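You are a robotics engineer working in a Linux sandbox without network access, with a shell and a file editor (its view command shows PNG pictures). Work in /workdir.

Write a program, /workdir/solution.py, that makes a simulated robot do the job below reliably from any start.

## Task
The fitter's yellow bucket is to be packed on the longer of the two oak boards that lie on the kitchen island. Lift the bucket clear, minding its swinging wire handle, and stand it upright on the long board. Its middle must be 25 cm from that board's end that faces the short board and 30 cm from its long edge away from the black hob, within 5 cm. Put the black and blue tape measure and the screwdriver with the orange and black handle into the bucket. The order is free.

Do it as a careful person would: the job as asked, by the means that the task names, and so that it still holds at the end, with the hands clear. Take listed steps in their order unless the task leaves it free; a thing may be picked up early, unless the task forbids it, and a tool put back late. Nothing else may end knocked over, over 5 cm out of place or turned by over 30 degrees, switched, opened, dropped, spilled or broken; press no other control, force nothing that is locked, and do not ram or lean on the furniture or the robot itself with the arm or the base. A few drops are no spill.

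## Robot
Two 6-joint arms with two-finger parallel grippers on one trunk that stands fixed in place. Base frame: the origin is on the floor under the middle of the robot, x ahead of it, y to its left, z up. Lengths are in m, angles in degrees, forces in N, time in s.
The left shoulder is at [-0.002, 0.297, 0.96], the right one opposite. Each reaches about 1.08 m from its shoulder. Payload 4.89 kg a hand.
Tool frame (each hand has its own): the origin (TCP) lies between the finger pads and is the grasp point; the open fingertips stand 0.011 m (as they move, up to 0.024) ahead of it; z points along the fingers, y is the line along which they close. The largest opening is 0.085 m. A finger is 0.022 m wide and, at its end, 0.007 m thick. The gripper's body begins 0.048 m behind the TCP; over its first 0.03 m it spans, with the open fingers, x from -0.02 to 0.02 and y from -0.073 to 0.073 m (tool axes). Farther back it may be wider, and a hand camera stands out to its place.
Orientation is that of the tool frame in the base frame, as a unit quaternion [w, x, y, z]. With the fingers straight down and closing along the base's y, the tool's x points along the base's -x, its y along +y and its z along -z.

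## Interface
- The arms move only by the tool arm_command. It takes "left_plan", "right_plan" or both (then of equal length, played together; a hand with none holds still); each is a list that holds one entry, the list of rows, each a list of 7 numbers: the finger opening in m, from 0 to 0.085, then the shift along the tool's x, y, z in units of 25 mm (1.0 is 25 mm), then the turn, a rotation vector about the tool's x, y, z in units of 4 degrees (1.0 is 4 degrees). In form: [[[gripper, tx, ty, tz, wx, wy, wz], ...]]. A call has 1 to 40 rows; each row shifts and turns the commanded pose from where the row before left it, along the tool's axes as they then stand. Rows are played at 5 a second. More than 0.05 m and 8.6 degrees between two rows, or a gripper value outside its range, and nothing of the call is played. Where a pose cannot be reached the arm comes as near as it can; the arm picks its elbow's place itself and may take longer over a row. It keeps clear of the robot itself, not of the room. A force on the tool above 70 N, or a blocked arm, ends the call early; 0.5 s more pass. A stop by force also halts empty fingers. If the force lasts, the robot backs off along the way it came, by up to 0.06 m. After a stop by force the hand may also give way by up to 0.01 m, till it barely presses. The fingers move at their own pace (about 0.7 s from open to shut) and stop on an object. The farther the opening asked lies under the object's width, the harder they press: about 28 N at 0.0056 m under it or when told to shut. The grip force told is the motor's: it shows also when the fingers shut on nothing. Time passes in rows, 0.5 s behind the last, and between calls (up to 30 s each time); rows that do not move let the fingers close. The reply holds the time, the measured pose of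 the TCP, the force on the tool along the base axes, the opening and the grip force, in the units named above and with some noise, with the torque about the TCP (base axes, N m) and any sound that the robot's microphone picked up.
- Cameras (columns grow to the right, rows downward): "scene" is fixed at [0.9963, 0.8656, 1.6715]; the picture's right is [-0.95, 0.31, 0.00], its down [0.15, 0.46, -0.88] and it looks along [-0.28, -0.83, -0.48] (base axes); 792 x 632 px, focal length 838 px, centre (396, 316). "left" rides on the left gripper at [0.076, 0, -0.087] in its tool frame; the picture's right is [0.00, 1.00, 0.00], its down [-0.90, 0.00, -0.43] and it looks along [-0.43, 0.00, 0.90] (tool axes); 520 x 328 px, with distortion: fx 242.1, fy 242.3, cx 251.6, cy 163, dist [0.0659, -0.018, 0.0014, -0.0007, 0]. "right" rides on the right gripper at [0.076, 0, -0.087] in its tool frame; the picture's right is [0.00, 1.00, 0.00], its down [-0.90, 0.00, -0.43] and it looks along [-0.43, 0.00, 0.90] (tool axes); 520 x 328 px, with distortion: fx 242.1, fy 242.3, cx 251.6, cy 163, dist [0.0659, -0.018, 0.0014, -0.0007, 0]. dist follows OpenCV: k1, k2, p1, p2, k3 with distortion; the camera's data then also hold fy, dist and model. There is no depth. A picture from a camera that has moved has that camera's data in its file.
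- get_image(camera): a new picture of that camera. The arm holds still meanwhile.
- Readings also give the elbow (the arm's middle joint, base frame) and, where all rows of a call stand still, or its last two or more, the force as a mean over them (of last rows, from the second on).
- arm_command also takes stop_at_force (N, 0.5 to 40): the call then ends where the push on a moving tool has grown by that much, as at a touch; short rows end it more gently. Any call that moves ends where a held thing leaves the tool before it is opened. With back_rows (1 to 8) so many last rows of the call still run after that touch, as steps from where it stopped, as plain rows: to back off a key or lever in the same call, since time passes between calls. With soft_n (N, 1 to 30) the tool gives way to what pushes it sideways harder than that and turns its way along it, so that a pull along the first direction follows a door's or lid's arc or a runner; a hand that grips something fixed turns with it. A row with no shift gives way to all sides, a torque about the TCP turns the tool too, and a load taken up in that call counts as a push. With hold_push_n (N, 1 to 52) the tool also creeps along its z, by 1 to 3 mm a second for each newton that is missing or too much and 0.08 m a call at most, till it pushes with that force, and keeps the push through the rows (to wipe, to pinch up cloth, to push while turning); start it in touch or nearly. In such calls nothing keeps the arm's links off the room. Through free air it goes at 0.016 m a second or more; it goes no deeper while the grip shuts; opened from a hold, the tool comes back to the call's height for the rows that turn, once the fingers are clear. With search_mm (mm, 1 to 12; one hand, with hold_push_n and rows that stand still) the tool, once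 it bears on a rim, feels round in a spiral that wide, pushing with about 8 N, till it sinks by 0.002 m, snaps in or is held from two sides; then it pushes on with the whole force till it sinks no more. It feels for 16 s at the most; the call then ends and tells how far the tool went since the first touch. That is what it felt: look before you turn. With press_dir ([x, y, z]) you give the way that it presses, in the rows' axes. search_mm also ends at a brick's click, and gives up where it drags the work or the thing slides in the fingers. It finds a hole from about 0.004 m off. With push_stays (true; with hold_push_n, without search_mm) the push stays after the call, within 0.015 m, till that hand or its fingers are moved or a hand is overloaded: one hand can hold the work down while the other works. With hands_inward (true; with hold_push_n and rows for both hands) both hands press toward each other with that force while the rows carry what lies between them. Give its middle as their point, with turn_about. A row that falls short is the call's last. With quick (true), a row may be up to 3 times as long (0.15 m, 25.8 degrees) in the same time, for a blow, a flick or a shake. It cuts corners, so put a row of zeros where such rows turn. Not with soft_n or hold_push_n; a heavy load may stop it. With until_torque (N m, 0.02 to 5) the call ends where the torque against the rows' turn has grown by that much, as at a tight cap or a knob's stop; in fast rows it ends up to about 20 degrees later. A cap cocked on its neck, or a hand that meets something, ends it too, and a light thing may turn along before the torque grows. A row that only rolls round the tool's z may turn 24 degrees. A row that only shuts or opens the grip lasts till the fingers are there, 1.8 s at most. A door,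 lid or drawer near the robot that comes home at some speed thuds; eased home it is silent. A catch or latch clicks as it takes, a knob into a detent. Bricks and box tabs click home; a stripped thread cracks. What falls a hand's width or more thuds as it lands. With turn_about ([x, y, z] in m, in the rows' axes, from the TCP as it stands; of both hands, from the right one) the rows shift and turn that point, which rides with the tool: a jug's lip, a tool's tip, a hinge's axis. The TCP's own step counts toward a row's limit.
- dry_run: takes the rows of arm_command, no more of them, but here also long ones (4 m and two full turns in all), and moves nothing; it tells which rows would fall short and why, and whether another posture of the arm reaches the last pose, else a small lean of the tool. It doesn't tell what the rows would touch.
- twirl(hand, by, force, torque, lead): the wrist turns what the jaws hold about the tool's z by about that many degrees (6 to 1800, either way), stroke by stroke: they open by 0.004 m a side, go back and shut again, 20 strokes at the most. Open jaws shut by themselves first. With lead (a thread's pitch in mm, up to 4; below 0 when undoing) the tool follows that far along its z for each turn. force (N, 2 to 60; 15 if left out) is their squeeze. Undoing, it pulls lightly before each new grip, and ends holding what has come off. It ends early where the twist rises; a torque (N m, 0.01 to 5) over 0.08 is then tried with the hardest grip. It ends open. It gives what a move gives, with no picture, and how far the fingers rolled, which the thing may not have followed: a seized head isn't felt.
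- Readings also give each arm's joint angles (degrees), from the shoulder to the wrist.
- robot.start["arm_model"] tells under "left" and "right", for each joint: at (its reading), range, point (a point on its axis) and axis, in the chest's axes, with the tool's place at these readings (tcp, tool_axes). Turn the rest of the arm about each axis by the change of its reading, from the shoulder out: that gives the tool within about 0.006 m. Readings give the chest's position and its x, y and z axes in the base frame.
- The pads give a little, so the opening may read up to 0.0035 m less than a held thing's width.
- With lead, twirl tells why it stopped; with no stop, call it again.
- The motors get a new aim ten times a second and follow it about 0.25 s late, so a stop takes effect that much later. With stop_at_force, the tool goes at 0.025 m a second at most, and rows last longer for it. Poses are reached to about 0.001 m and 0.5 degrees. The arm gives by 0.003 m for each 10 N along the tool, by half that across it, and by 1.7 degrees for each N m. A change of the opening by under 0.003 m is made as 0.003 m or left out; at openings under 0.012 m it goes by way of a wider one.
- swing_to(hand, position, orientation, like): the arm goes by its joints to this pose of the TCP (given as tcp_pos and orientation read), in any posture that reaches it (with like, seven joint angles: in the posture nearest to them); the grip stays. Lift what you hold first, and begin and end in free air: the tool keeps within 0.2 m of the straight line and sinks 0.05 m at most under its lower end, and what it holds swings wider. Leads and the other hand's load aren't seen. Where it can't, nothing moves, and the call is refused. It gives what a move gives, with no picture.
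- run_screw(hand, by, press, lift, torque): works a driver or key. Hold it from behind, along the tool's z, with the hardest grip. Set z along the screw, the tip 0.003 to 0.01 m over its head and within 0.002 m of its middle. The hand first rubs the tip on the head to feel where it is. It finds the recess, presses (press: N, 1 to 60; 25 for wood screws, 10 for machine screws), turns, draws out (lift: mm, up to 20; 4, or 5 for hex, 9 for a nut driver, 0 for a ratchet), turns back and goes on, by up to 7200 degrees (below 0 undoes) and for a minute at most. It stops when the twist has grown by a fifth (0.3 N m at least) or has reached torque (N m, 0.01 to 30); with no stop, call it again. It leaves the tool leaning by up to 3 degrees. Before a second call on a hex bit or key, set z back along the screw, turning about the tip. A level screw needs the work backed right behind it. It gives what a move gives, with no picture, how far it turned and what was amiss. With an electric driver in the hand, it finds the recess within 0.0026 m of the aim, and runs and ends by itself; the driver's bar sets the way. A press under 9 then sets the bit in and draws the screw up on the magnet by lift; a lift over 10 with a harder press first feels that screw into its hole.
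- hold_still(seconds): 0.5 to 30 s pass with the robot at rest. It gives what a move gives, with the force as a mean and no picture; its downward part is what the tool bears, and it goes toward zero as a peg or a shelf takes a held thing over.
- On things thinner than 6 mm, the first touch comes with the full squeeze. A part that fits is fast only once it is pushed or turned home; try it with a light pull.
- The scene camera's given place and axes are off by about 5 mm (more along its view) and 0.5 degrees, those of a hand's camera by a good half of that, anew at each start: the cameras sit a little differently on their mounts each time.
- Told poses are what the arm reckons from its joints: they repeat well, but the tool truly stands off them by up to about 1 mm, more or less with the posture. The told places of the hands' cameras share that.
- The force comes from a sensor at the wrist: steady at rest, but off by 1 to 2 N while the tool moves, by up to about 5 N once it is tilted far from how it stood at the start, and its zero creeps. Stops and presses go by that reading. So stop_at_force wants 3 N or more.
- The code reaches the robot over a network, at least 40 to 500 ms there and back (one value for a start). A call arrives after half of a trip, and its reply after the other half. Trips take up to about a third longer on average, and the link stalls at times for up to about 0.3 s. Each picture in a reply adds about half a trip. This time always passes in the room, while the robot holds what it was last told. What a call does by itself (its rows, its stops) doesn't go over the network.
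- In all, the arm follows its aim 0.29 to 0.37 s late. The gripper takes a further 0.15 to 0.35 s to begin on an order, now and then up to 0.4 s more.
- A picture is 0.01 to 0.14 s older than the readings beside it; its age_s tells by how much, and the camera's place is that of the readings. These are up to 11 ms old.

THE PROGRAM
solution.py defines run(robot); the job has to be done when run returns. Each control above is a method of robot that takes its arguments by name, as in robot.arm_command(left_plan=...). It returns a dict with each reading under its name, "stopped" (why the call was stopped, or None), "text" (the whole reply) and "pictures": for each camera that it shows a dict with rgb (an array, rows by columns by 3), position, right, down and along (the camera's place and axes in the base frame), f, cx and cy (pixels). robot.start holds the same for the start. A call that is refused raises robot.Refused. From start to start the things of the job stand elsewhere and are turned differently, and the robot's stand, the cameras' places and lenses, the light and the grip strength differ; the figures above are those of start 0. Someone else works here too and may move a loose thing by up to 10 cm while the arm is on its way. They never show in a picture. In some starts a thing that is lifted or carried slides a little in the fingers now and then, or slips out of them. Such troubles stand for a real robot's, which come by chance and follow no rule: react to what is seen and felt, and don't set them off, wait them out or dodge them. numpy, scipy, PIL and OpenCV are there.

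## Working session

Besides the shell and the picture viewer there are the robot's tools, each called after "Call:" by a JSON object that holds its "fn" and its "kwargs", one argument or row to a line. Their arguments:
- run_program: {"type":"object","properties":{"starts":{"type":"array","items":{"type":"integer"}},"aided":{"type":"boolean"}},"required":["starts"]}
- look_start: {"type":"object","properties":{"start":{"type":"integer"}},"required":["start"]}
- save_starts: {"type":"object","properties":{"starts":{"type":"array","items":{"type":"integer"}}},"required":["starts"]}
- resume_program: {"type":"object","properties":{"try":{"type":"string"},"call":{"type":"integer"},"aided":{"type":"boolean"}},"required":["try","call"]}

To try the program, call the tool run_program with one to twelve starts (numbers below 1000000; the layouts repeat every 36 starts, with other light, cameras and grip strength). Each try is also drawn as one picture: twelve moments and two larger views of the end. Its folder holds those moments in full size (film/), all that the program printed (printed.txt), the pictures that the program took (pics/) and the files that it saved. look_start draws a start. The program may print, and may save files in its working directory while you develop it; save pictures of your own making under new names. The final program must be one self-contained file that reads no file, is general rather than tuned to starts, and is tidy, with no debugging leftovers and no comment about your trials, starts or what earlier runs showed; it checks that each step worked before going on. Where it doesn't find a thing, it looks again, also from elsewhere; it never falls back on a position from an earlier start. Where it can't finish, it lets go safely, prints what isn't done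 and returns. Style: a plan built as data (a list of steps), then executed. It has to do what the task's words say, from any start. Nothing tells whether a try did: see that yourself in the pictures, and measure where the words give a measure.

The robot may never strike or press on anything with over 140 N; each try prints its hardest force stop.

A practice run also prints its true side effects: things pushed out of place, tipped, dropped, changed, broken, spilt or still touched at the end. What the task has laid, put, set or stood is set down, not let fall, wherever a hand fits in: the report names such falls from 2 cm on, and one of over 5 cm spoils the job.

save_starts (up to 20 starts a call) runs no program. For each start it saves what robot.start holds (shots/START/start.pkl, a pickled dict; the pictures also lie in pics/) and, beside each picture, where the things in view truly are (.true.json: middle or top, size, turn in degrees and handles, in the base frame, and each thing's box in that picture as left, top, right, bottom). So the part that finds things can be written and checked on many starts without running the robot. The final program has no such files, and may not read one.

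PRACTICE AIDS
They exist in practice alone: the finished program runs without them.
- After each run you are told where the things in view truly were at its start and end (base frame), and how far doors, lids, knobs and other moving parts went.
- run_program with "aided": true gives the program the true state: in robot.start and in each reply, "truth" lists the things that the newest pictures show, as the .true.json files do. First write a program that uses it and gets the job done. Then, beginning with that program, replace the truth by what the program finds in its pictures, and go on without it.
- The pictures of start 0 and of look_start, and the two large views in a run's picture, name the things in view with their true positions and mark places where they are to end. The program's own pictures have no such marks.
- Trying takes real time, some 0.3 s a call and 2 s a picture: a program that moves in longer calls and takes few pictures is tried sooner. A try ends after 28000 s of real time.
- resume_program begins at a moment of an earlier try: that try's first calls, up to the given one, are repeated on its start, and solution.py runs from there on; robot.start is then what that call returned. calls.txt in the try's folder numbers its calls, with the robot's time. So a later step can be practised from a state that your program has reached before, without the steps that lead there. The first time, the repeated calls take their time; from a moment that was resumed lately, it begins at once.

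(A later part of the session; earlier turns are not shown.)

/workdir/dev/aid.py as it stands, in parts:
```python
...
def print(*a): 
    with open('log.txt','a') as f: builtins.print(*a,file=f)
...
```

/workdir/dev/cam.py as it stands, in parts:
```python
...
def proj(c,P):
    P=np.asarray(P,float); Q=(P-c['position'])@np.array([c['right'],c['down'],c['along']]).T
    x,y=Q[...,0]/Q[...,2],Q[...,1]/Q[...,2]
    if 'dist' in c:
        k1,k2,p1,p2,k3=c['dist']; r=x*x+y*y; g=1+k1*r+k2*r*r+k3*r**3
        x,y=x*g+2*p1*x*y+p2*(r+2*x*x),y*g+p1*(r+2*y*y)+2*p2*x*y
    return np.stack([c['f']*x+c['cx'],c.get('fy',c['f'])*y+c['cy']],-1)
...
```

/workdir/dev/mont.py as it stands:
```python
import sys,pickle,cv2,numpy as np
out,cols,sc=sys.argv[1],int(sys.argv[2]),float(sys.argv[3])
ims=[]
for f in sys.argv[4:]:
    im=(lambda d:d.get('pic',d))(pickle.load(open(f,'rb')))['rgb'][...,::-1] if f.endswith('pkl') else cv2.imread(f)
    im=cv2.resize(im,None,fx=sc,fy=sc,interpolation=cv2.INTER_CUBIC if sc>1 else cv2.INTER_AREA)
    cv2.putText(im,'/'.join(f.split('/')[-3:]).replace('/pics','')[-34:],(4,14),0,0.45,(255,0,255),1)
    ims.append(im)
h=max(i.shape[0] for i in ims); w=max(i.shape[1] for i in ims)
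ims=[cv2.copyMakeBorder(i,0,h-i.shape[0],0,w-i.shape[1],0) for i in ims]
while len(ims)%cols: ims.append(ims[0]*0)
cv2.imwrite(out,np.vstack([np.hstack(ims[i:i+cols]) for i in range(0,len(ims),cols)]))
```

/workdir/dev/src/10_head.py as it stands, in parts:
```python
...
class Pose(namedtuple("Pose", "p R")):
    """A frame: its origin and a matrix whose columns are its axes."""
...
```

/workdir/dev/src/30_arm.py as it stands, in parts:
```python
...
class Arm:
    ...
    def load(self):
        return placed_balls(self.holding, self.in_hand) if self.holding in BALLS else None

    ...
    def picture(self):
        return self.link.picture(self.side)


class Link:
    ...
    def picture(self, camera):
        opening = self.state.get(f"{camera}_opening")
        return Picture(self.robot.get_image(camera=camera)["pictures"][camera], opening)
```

```bash
cd /workdir && python3 - <<'E'
import pickle,glob
for f in sorted(glob.glob('runs/009_start1/v*.pkl')):
    d=pickle.load(open(f,'rb')); print(f[-8:],d['cam'],d['opening'],[w for w in d['who'][1:] if w not in('picture','run','<module>')][:3],list(d['truth']))
print(d['pic'].keys())
d=pickle.load(open('runs/009_start1/v003.pkl','rb'))
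for k,v in d['truth'].items(): print(v)
print({k:v for k,v in d['pic'].items() if k!='rgb'})
E
python3 dev/mont.py dev/m.png 4 0.9 $(ls runs/009_start1/v*.pkl | head -16)
```

```text
v000.pkl right 0.0853 ['_run_code', '_run_module_as_main'] ['bucket', 'long oak board', 'tape measure', 'cross screwdriver']
v001.pkl left 0.0853 ['_run_code', '_run_module_as_main'] ['bucket', 'long oak board', 'tape measure', 'cross screwdriver']
v002.pkl left 0.0853 ['view', 'locate_bucket'] ['bucket', 'long oak board', 'tape measure', 'cross screwdriver', 'bucket handle']
v003.pkl right 0.0853 ['view', '_run_code'] ['bucket', 'long oak board', 'tape measure', 'cross screwdriver', 'bucket handle']
v004.pkl right 0.0853 ['pick_up', 'lay_aside'] ['bucket', 'long oak board', 'tape measure', 'cross screwdriver', 'bucket handle', 'long oak shelf board']
v005.pkl right 0.0853 ['pick_up', 'lay_aside'] ['bucket', 'long oak board', 'tape measure', 'cross screwdriver', 'bucket handle', 'long oak shelf board']
v006.pkl right 0.0853 ['lay_aside', '_run_code'] ['bucket', 'long oak board', 'tape measure', 'cross screwdriver', 'long oak shelf board']
v007.pkl right 0.0853 ['pick_up', 'lay_aside'] ['bucket', 'long oak board', 'tape measure', 'cross screwdriver', 'long oak shelf board', 'bucket handle']
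v008.pkl right 0.0853 ['pick_up', 'lay_aside'] ['bucket', 'long oak board', 'tape measure', 'cross screwdriver', 'long oak shelf board']
v009.pkl right 0.0849 ['lay_aside', '_run_code'] ['bucket', 'long oak board', 'tape measure', 'cross screwdriver', 'long oak shelf board']
v010.pkl left 0.0853 ['take_bucket', 'carry_bucket'] ['bucket', 'long oak board', 'tape measure', 'cross screwdriver', 'bucket handle', 'short oak shelf board']
v011.pkl left 0.0605 ['take_bucket', 'carry_bucket'] ['bucket', 'long oak board', 'tape measure', 'cross screwdriver', 'bucket handle', 'short oak shelf board']
v012.pkl left 0.0853 ['view', 'locate_bucket', 'carry_bucket'] ['bucket', 'long oak board', 'tape measure', 'cross screwdriver', 'bucket handle']
v013.pkl right 0.0849 ['view', 'locate_bucket', '<lambda>'] ['bucket', 'long oak board', 'tape measure', 'cross screwdriver', 'bucket handle']
v014.pkl right 0.0849 ['pick_up', 'pack'] ['bucket', 'long oak board', 'tape measure', 'cross screwdriver', 'bucket handle', 'long oak shelf board']
v015.pkl right 0.0849 ['pick_up', 'pack'] ['bucket', 'long oak board', 'tape measure', 'cross screwdriver', 'long oak shelf board', 'bucket handle']
v016.pkl right 0.0335 ['pack', '_run_code'] ['bucket', 'long oak board', 'tape measure', 'cross screwdriver', 'bucket handle']
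v017.pkl right 0.0853 ['view', 'look_into_bucket', 'pack'] ['bucket', 'long oak board', 'tape measure', 'cross screwdriver', 'bucket handle']
v018.pkl right 0.0853 ['pick_up', 'pack'] ['bucket', 'long oak board', 'tape measure', 'cross screwdriver', 'long oak shelf board', 'bucket handle']
v019.pkl right 0.0853 ['pick_up', 'pack'] ['bucket', 'long oak board', 'tape measure', 'cross screwdriver', 'long oak shelf board', 'bucket handle']
v020.pkl right 0.0319 ['pack', '_run_code'] ['bucket', 'long oak board', 'tape measure', 'cross screwdriver', 'bucket handle']
v021.pkl right 0.0853 ['view', 'look_into_bucket', 'pack'] ['bucket', 'long oak board', 'tape measure', 'cross screwdriver', 'bucket handle']
v022.pkl right 0.0853 ['take_bucket', 'carry_bucket'] ['bucket', 'long oak board', 'tape measure', 'cross screwdriver', 'bucket handle']
v023.pkl right 0.0605 ['take_bucket', 'carry_bucket'] ['bucket', 'long oak board', 'tape measure', 'cross screwdriver', 'bucket handle']
v024.pkl right 0.0849 ['view', 'locate_bucket', 'carry_bucket'] ['bucket', 'long oak board', 'tape measure', 'cross screwdriver', 'bucket handle']
v025.pkl right 0.0849 ['view', 'look_into_bucket'] ['bucket', 'long oak board', 'tape measure', 'cross screwdriver', 'bucket handle', 'long oak shelf board']
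v026.pkl scene None ['_run_code', '_run_module_as_main'] ['bucket', 'long oak board', 'tape measure', 'cross screwdriver']
dict_keys(['position', 'right', 'down', 'along', 'f', 'cx', 'cy', 'age_s', 'rgb'])
{'name': 'bucket', 'centre': [0.85, 0.34, 1.036], 'size': [0.28, 0.276, 0.265], 'yaw': 0.0, 'tilt': 0, 'foot_top_z': [0.904, 1.169]}
{'name': 'long oak board', 'top': [0.9, -0.466, 0.904], 'size': [0.96, 0.56], 'yaw': -90.0}
{'name': 'tape measure', 'centre': [0.7, -0.12, 0.937], 'size': [0.072, 0.032, 0.067], 'yaw': 161.0, 'tilt': 1, 'foot_top_z': [0.904, 0.971]}
{'name': 'cross screwdriver', 'centre': [0.716, -0.236, 0.919], 'size': [0.204, 0.034, 0.031], 'yaw': -147.0, 'tilt': 0, 'foot_top_z': [0.904, 0.935], 'handles': [[0.764, -0.206, 0.919]]}
{'name': 'bucket handle', 'centre': [0.85, 0.207, 1.142], 'handles': [[0.85, 0.194, 1.141]], 'moves': 'turns', 'axis': [1.0, 0.0, 0.0], 'pivot': [0.85, 0.34, 1.149], 'now': 93.0, 'shut_open': [93.0, -93.0]}
{'position': array([ 0.6177, -0.2008,  1.3703]), 'right': array([-0.3601,  0.9329,  0.001 ]), 'down': array([0.8034, 0.3096, 0.5085]), 'along': array([ 0.4741,  0.1839, -0.861 ]), 'f': 242.1, 'cx': 251.6, 'cy': 163.0, 'fy': 242.3, 'dist': array([ 0.0659, -0.018 ,  0.0014, -0.0007,  0.    ]), 'model': 'radial', 'age_s': 0.018}
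```

View /workdir/dev/m.png

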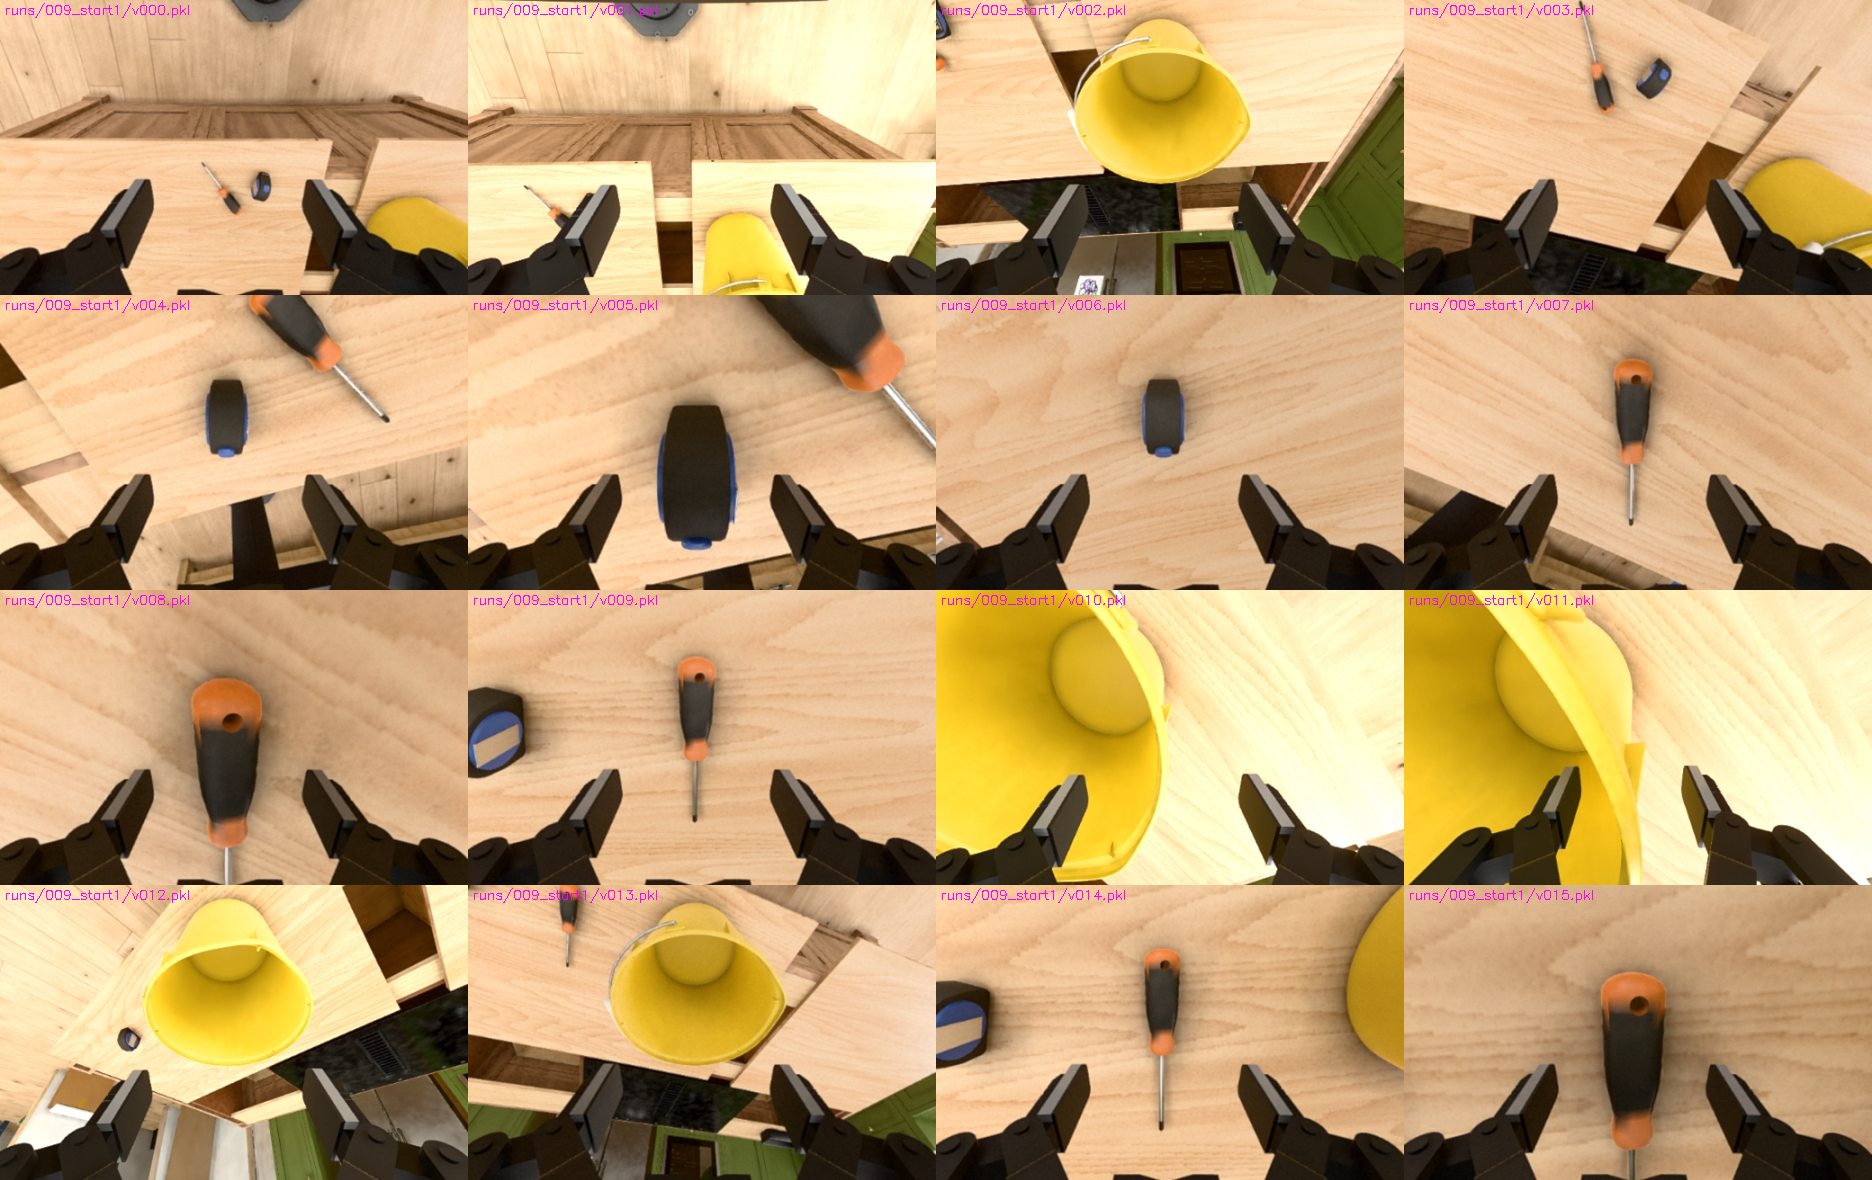

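```bash
cd /workdir && python3 dev/mont.py dev/m.png 4 0.9 $(ls runs/009_start1/v0{16,17,20,21,22,23,24,25}.pkl runs/009_start5/v0{16,17,20,21}.pkl runs/009_start10/v0{16,17,20,21}.pkl); python3 dev/mont.py dev/m2.png 4 0.9 runs/00[89]*/v000.pkl $(ls runs/00[89]*/v003.pkl)
```

```text
(no output)
```

View /workdir/dev/m.png

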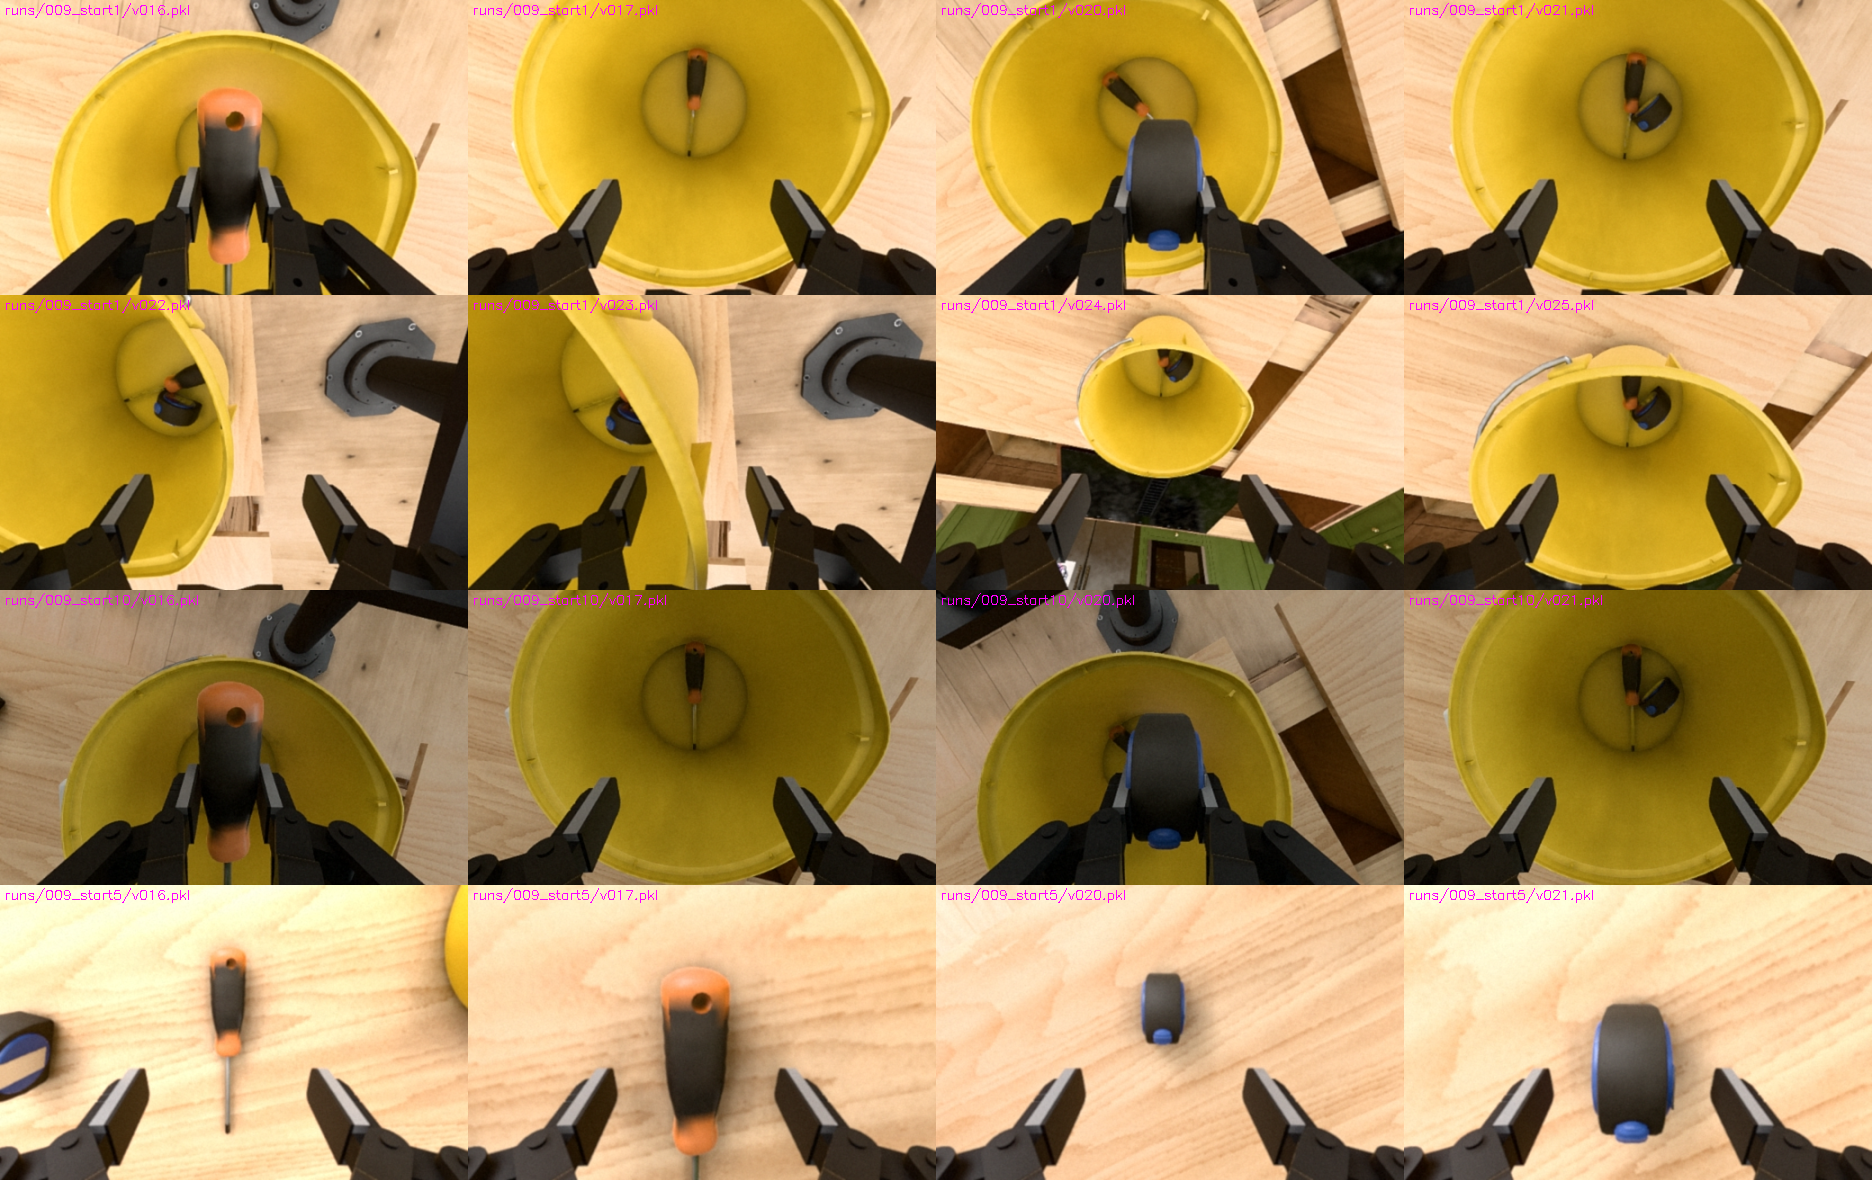

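View /workdir/dev/m2.png

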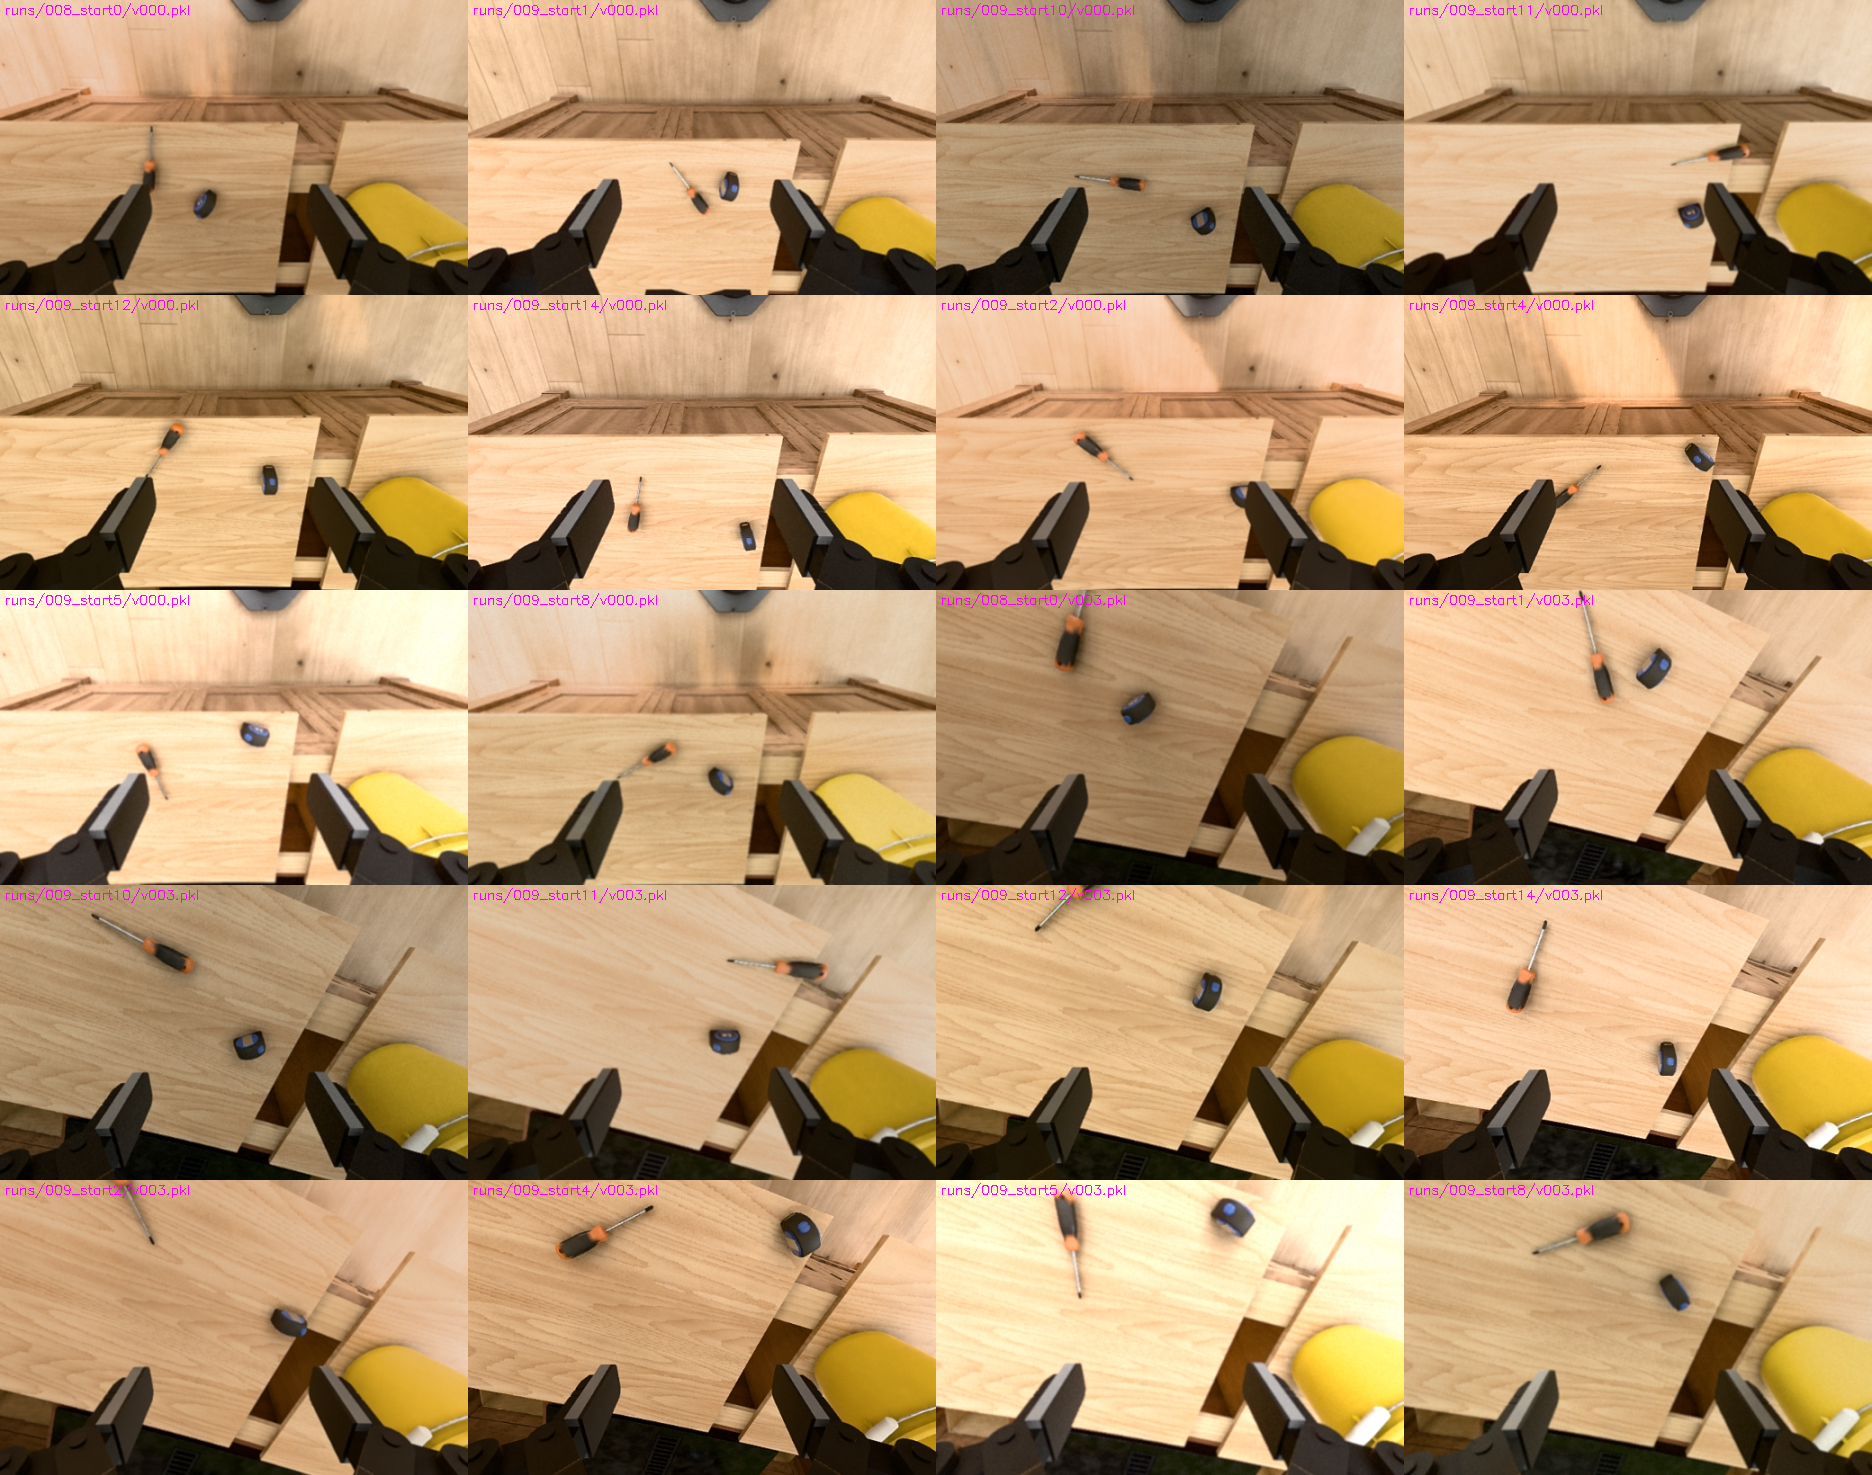

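```bash
cd /workdir && python3 - <<'E'
import pickle,glob,numpy as np,cv2
from scipy.spatial.transform import Rotation as R
np.set_printoptions(precision=3,suppress=True,linewidth=160)
for i in range(0,18,2):
    s=pickle.load(open(f'shots/{i}/start.pkl','rb'))
    for h in ('right',):
        c=s['pictures'][h]; Q=R.from_quat(np.roll(s[h+'_orientation'],-1)).as_matrix()
        print(i,h,c['rgb'].shape,c['f'],c['cx'],c['cy'],c['dist'],Q.T@(c['position']-s[h+'_tcp_pos']),Q.T@c['along'],'scene',s['pictures']['scene']['f'],'dist' in s['pictures']['scene'])
# mean darkness maps by opening
from collections import defaultdict
G=defaultdict(list)
for f in glob.glob('runs/00[89]*/v*.pkl'):
    d=pickle.load(open(f,'rb'))
    if d['opening'] is None: continue
    G[round(d['opening'],2) if d['opening']<0.08 else 0.085].append(d['pic']['rgb'].max(2))
ims=[]
for k,v in G.items():
    print(k,len(v)); ims.append(np.percentile(np.array(v),30,axis=0).astype(np.uint8))
cv2.imwrite('dev/m.png',np.hstack(ims))
E
```

```text
0 right (328, 520, 3) 242.1 251.6 163.0 [ 0.066 -0.018  0.001 -0.001  0.   ] [ 0.076  0.    -0.087] [-0.43  -0.001  0.903] scene 837.9 False
2 right (328, 520, 3) 242.1 251.6 163.0 [ 0.066 -0.018  0.001 -0.001  0.   ] [ 0.076  0.    -0.087] [-0.43   0.     0.903] scene 507.8 False
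4 right (328, 520, 3) 242.1 251.6 163.0 [ 0.066 -0.018  0.001 -0.001  0.   ] [ 0.077  0.    -0.087] [-0.429  0.001  0.903] scene 549.2 False
6 right (328, 520, 3) 242.1 251.6 163.0 [ 0.066 -0.018  0.001 -0.001  0.   ] [ 0.077 -0.    -0.087] [-0.429  0.     0.903] scene 797.5 False
8 right (328, 520, 3) 242.1 251.6 163.0 [ 0.066 -0.018  0.001 -0.001  0.   ] [ 0.076 -0.    -0.087] [-0.43  -0.001  0.903] scene 868.2 False
10 right (328, 520, 3) 242.1 251.6 163.0 [ 0.066 -0.018  0.001 -0.001  0.   ] [ 0.077 -0.    -0.087] [-0.431  0.     0.903] scene 528.2 False
12 right (328, 520, 3) 242.1 251.6 163.0 [ 0.066 -0.018  0.001 -0.001  0.   ] [ 0.077  0.    -0.087] [-0.43  -0.001  0.903] scene 552.8 False
14 right (328, 520, 3) 242.1 251.6 163.0 [ 0.066 -0.018  0.001 -0.001  0.   ] [ 0.076  0.    -0.087] [-0.431  0.001  0.902] scene 582.1 False
16 right (328, 520, 3) 242.1 251.6 163.0 [ 0.066 -0.018  0.001 -0.001  0.   ] [ 0.076  0.    -0.087] [-0.431 -0.     0.902] scene 868.2 False
0.085 187
0.06 15
0.03 14
```

View /workdir/dev/m.png

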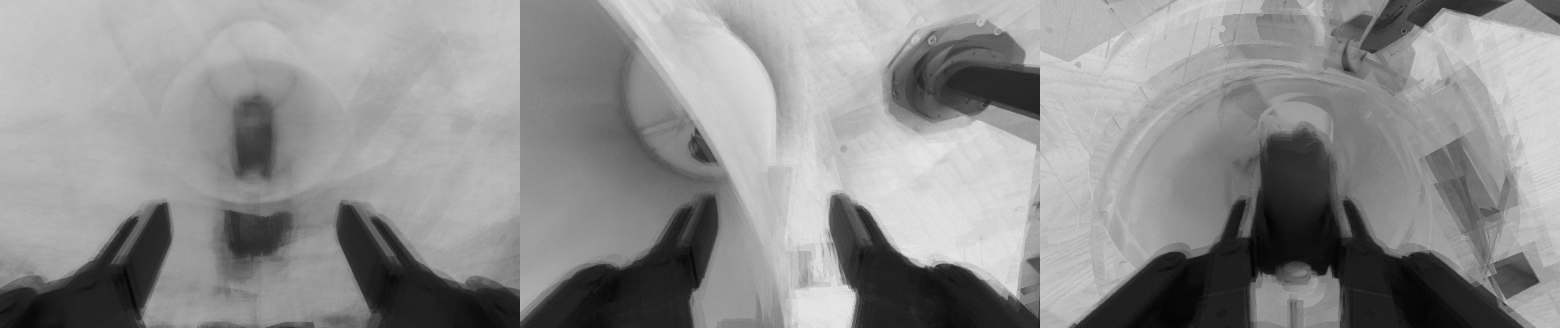

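```bash
cd /workdir && cat > dev/data.py <<'E'
import pickle,glob,numpy as np,cv2,json,sys
sys.path.insert(0,'/workdir/dev')
def views(pattern='runs/00[89]*/v*.pkl'):
    out=[]
    for f in sorted(glob.glob('/workdir/'+pattern)):
        d=pickle.load(open(f,'rb')); d['file']=f[14:-4]; out.append(d)
    return out
def sheet(ims,cols,out='/workdir/dev/m.png'):
    h=max(i.shape[0] for i in ims); w=max(i.shape[1] for i in ims)
    ims=[cv2.copyMakeBorder(i,0,h-i.shape[0],0,w-i.shape[1],0) for i in ims]
    while len(ims)%cols: ims.append(ims[0]*0)
    cv2.imwrite(out,np.vstack([np.hstack(ims[i:i+cols]) for i in range(0,len(ims),cols)])[...,::-1])
E
python3 - <<'E'
import sys; sys.path.insert(0,'dev')
from data import *; import cam
V=views(); rng=np.random.default_rng(1)
ims=[]
for name,n,half in (('tape measure',20,0.06),('cross screwdriver',20,0.075)):
    C=[]
    for d in V:
        t=d['truth'].get(name)
        if not t or d['cam']=='scene': continue
        c=np.array(t['handles'][0] if 'handles' in t else t['centre']); p=d['pic']; z=(c-p['position'])@p['along']
        if z<0.05 or z>0.42: continue
        u=cam.proj(p,c); r=half/z*242
        if u[0]-r*.6<0 or u[1]-r*.6<0 or u[0]+r*.6>520 or u[1]+r*.6>328: continue
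        C.append((d,u,r))
    for i in rng.permutation(len(C))[:n]:
        d,u,r=C[i]; im=cv2.getRectSubPix(d['pic']['rgb'],(int(2*r),int(2*r)),tuple(map(float,u)))
        im=cv2.resize(im,(190,190),interpolation=cv2.INTER_CUBIC); cv2.putText(im,d['file'][4:],(2,10),0,0.35,(255,0,255)); ims.append(im)
sheet(ims,10)
E
```

```text
(no output)
```

View /workdir/dev/m.png

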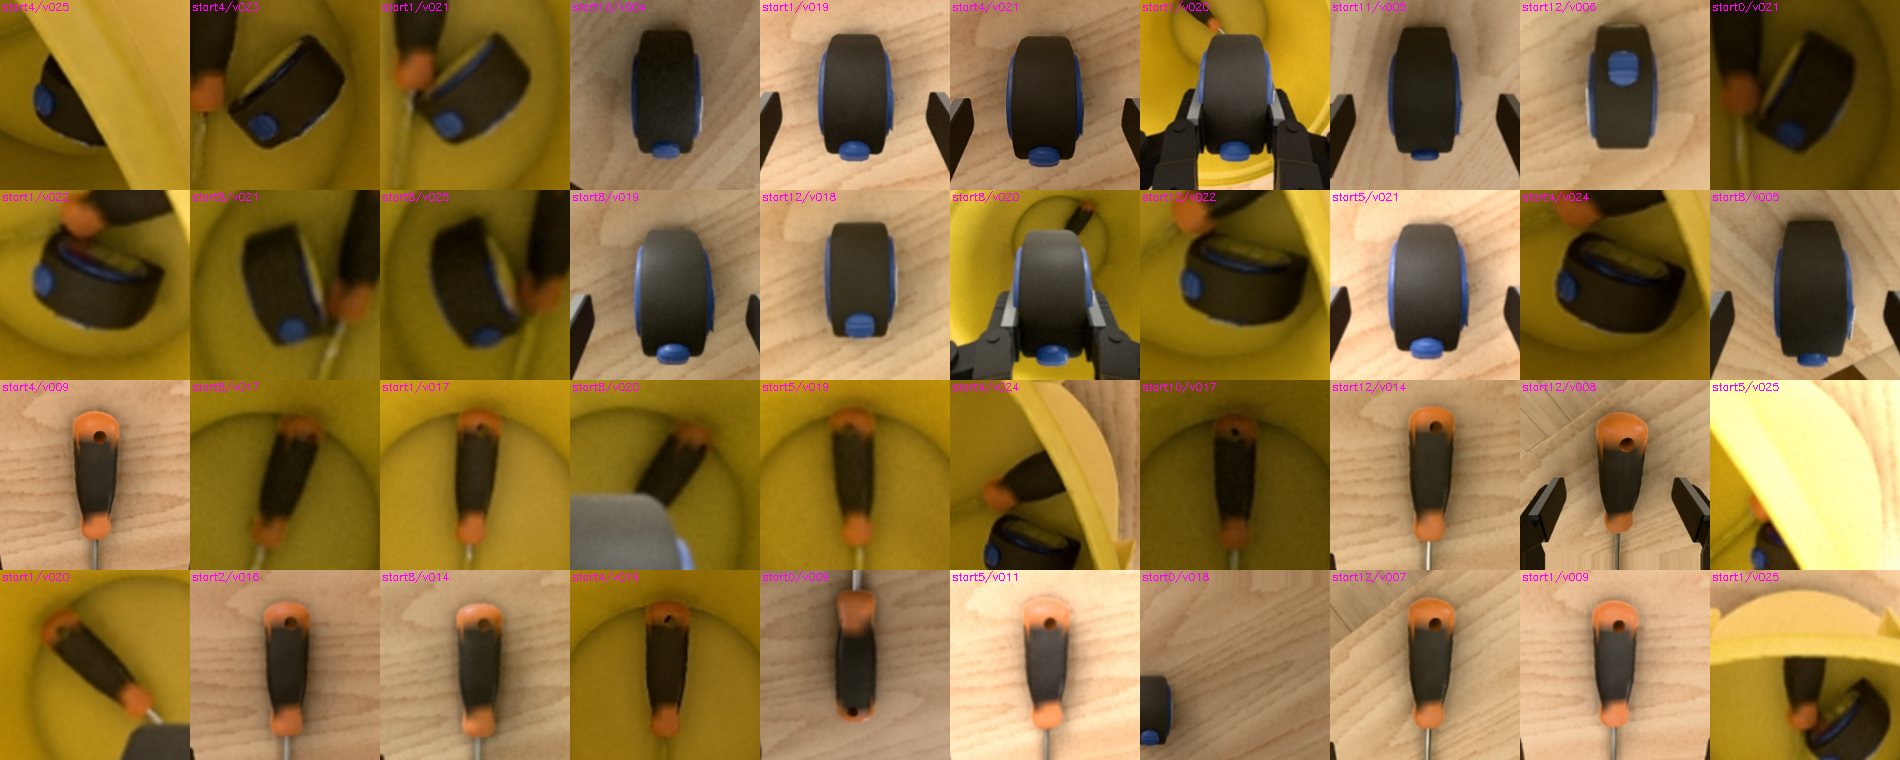

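```bash
cd /workdir && cat > dev/src/20_vision.py <<'E'

# ---------------------------------------------------------------- pictures

class Picture:
    """One picture, with its camera and its pixels sorted by colour."""

    def __init__(self, shot, opening=None):
        self.camera = Pose(np.array(shot["position"]), np.array([shot["right"], shot["down"], shot["along"]]).T)
        self.focal = np.array([shot["f"], shot.get("fy", shot["f"])])
        self.centre = np.array([shot["cx"], shot["cy"]])
        self.distortion = np.array(shot.get("dist", np.zeros(5)), float)
        self.rgb = cv2.GaussianBlur(np.asarray(shot["rgb"], np.float32), (0, 0), 0.8) + 1.0
        self.free = np.ones(self.rgb.shape[:2], bool)
        if opening is not None:
            self.hide_fingers(opening)
        self.sort_colours()

    def hide(self, polygon):
        self.free &= cv2.fillPoly(np.zeros(self.free.shape, np.uint8), [np.round(polygon).astype(np.int32)], 1) == 0

    def hide_fingers(self, opening):
        finger = np.array([(0.0, 0.09), (0.14, 0.09), (0.32, 0.30), (0.66, 0.33), (1.2, 0.7), (0.07, 0.7), (0.0, 0.42)])
        for side in (-1, 1):
            self.hide((finger + [4.1 * opening - 0.04, 0]) * [side, 1] * self.focal + self.centre)
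        self.free[int(self.centre[1] + 0.61 * self.focal[1]):] = False

    def sort_colours(self):
        red, green, blue = np.moveaxis(self.rgb, 2, 0)
        light = np.percentile(red[self.free], 70)
        redness = 1 - green / red
        self.yellow = (blue < 0.5 * green) & (redness < 0.29) & (redness > -0.04) & (red > 0.25 * light)
        self.blue = (blue > 1.15 * red + 4) & (blue > 1.05 * green)
        self.black = (red - blue < 0.2 * light * (1 - red / light)) & (red < 0.65 * light)
        self.orange = (redness > np.median(redness[self.free]) + 0.15) & (red > 0.45 * light) & (blue < 0.5 * red)

    def project(self, points):
        """Pixels of the points; those behind the camera come out far outside the picture."""
        x, y, z = np.moveaxis((points - self.camera.p) @ self.camera.R, -1, 0)
        z = np.maximum(z, 1e-3)
        x, y = x / z, y / z
        k1, k2, p1, p2, k3 = self.distortion
        r2 = np.minimum(x * x + y * y, 2.0)
        gain = 1 + r2 * (k1 + r2 * (k2 + r2 * k3))
        near = r2 < 2.0
        return self.centre + self.focal * np.stack([x * gain + near * (2 * p1 * x * y + p2 * (r2 + 2 * x * x)),
                                                    y * gain + near * (2 * p2 * x * y + p1 * (r2 + 2 * y * y))], -1)

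    def ray(self, pixel):
        matrix = np.array([[self.focal[0], 0, self.centre[0]], [0, self.focal[1], self.centre[1]], [0, 0, 1]])
        x, y = cv2.undistortPoints(np.array([[pixel]], float), matrix, self.distortion).ravel()
        return self.camera.R @ [x, y, 1.0]

    def point_at_height(self, pixel, height):
        ray = self.ray(pixel)
        return self.camera.p + ray * (height - self.camera.p[2]) / min(ray[2], -0.05)
E
cat > dev/v.py <<'E'
import sys; sys.path.insert(0,'/workdir/dev')
from data import *
exec(open('/workdir/dev/src/10_head.py').read()); exec(open('/workdir/dev/src/20_vision.py').read())
E
python3 - <<'E'
exec(open('dev/v.py').read())
V=views(); rng=np.random.default_rng(2); ims=[]
for i in rng.permutation(len(V))[:18]:
    d=V[i]
    if d['cam']=='scene': continue
    p=Picture(d['pic'],d['opening']); m=np.full(p.rgb.shape,128,np.uint8)
    for k,c in (('yellow',(255,255,0)),('orange',(255,80,0)),('black',(0,0,0)),('blue',(0,80,255))): m[getattr(p,k)]=c
    m[~p.free]=m[~p.free]//2+np.array([0,100,0],np.uint8)
    im=np.hstack([d['pic']['rgb'],m]); im=cv2.resize(im,None,fx=.6,fy=.6,interpolation=cv2.INTER_AREA); cv2.putText(im,d['file'][4:],(2,10),0,0.4,(255,0,255)); ims.append(im)
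sheet(ims,3)
E
```

```text
(no output)
```

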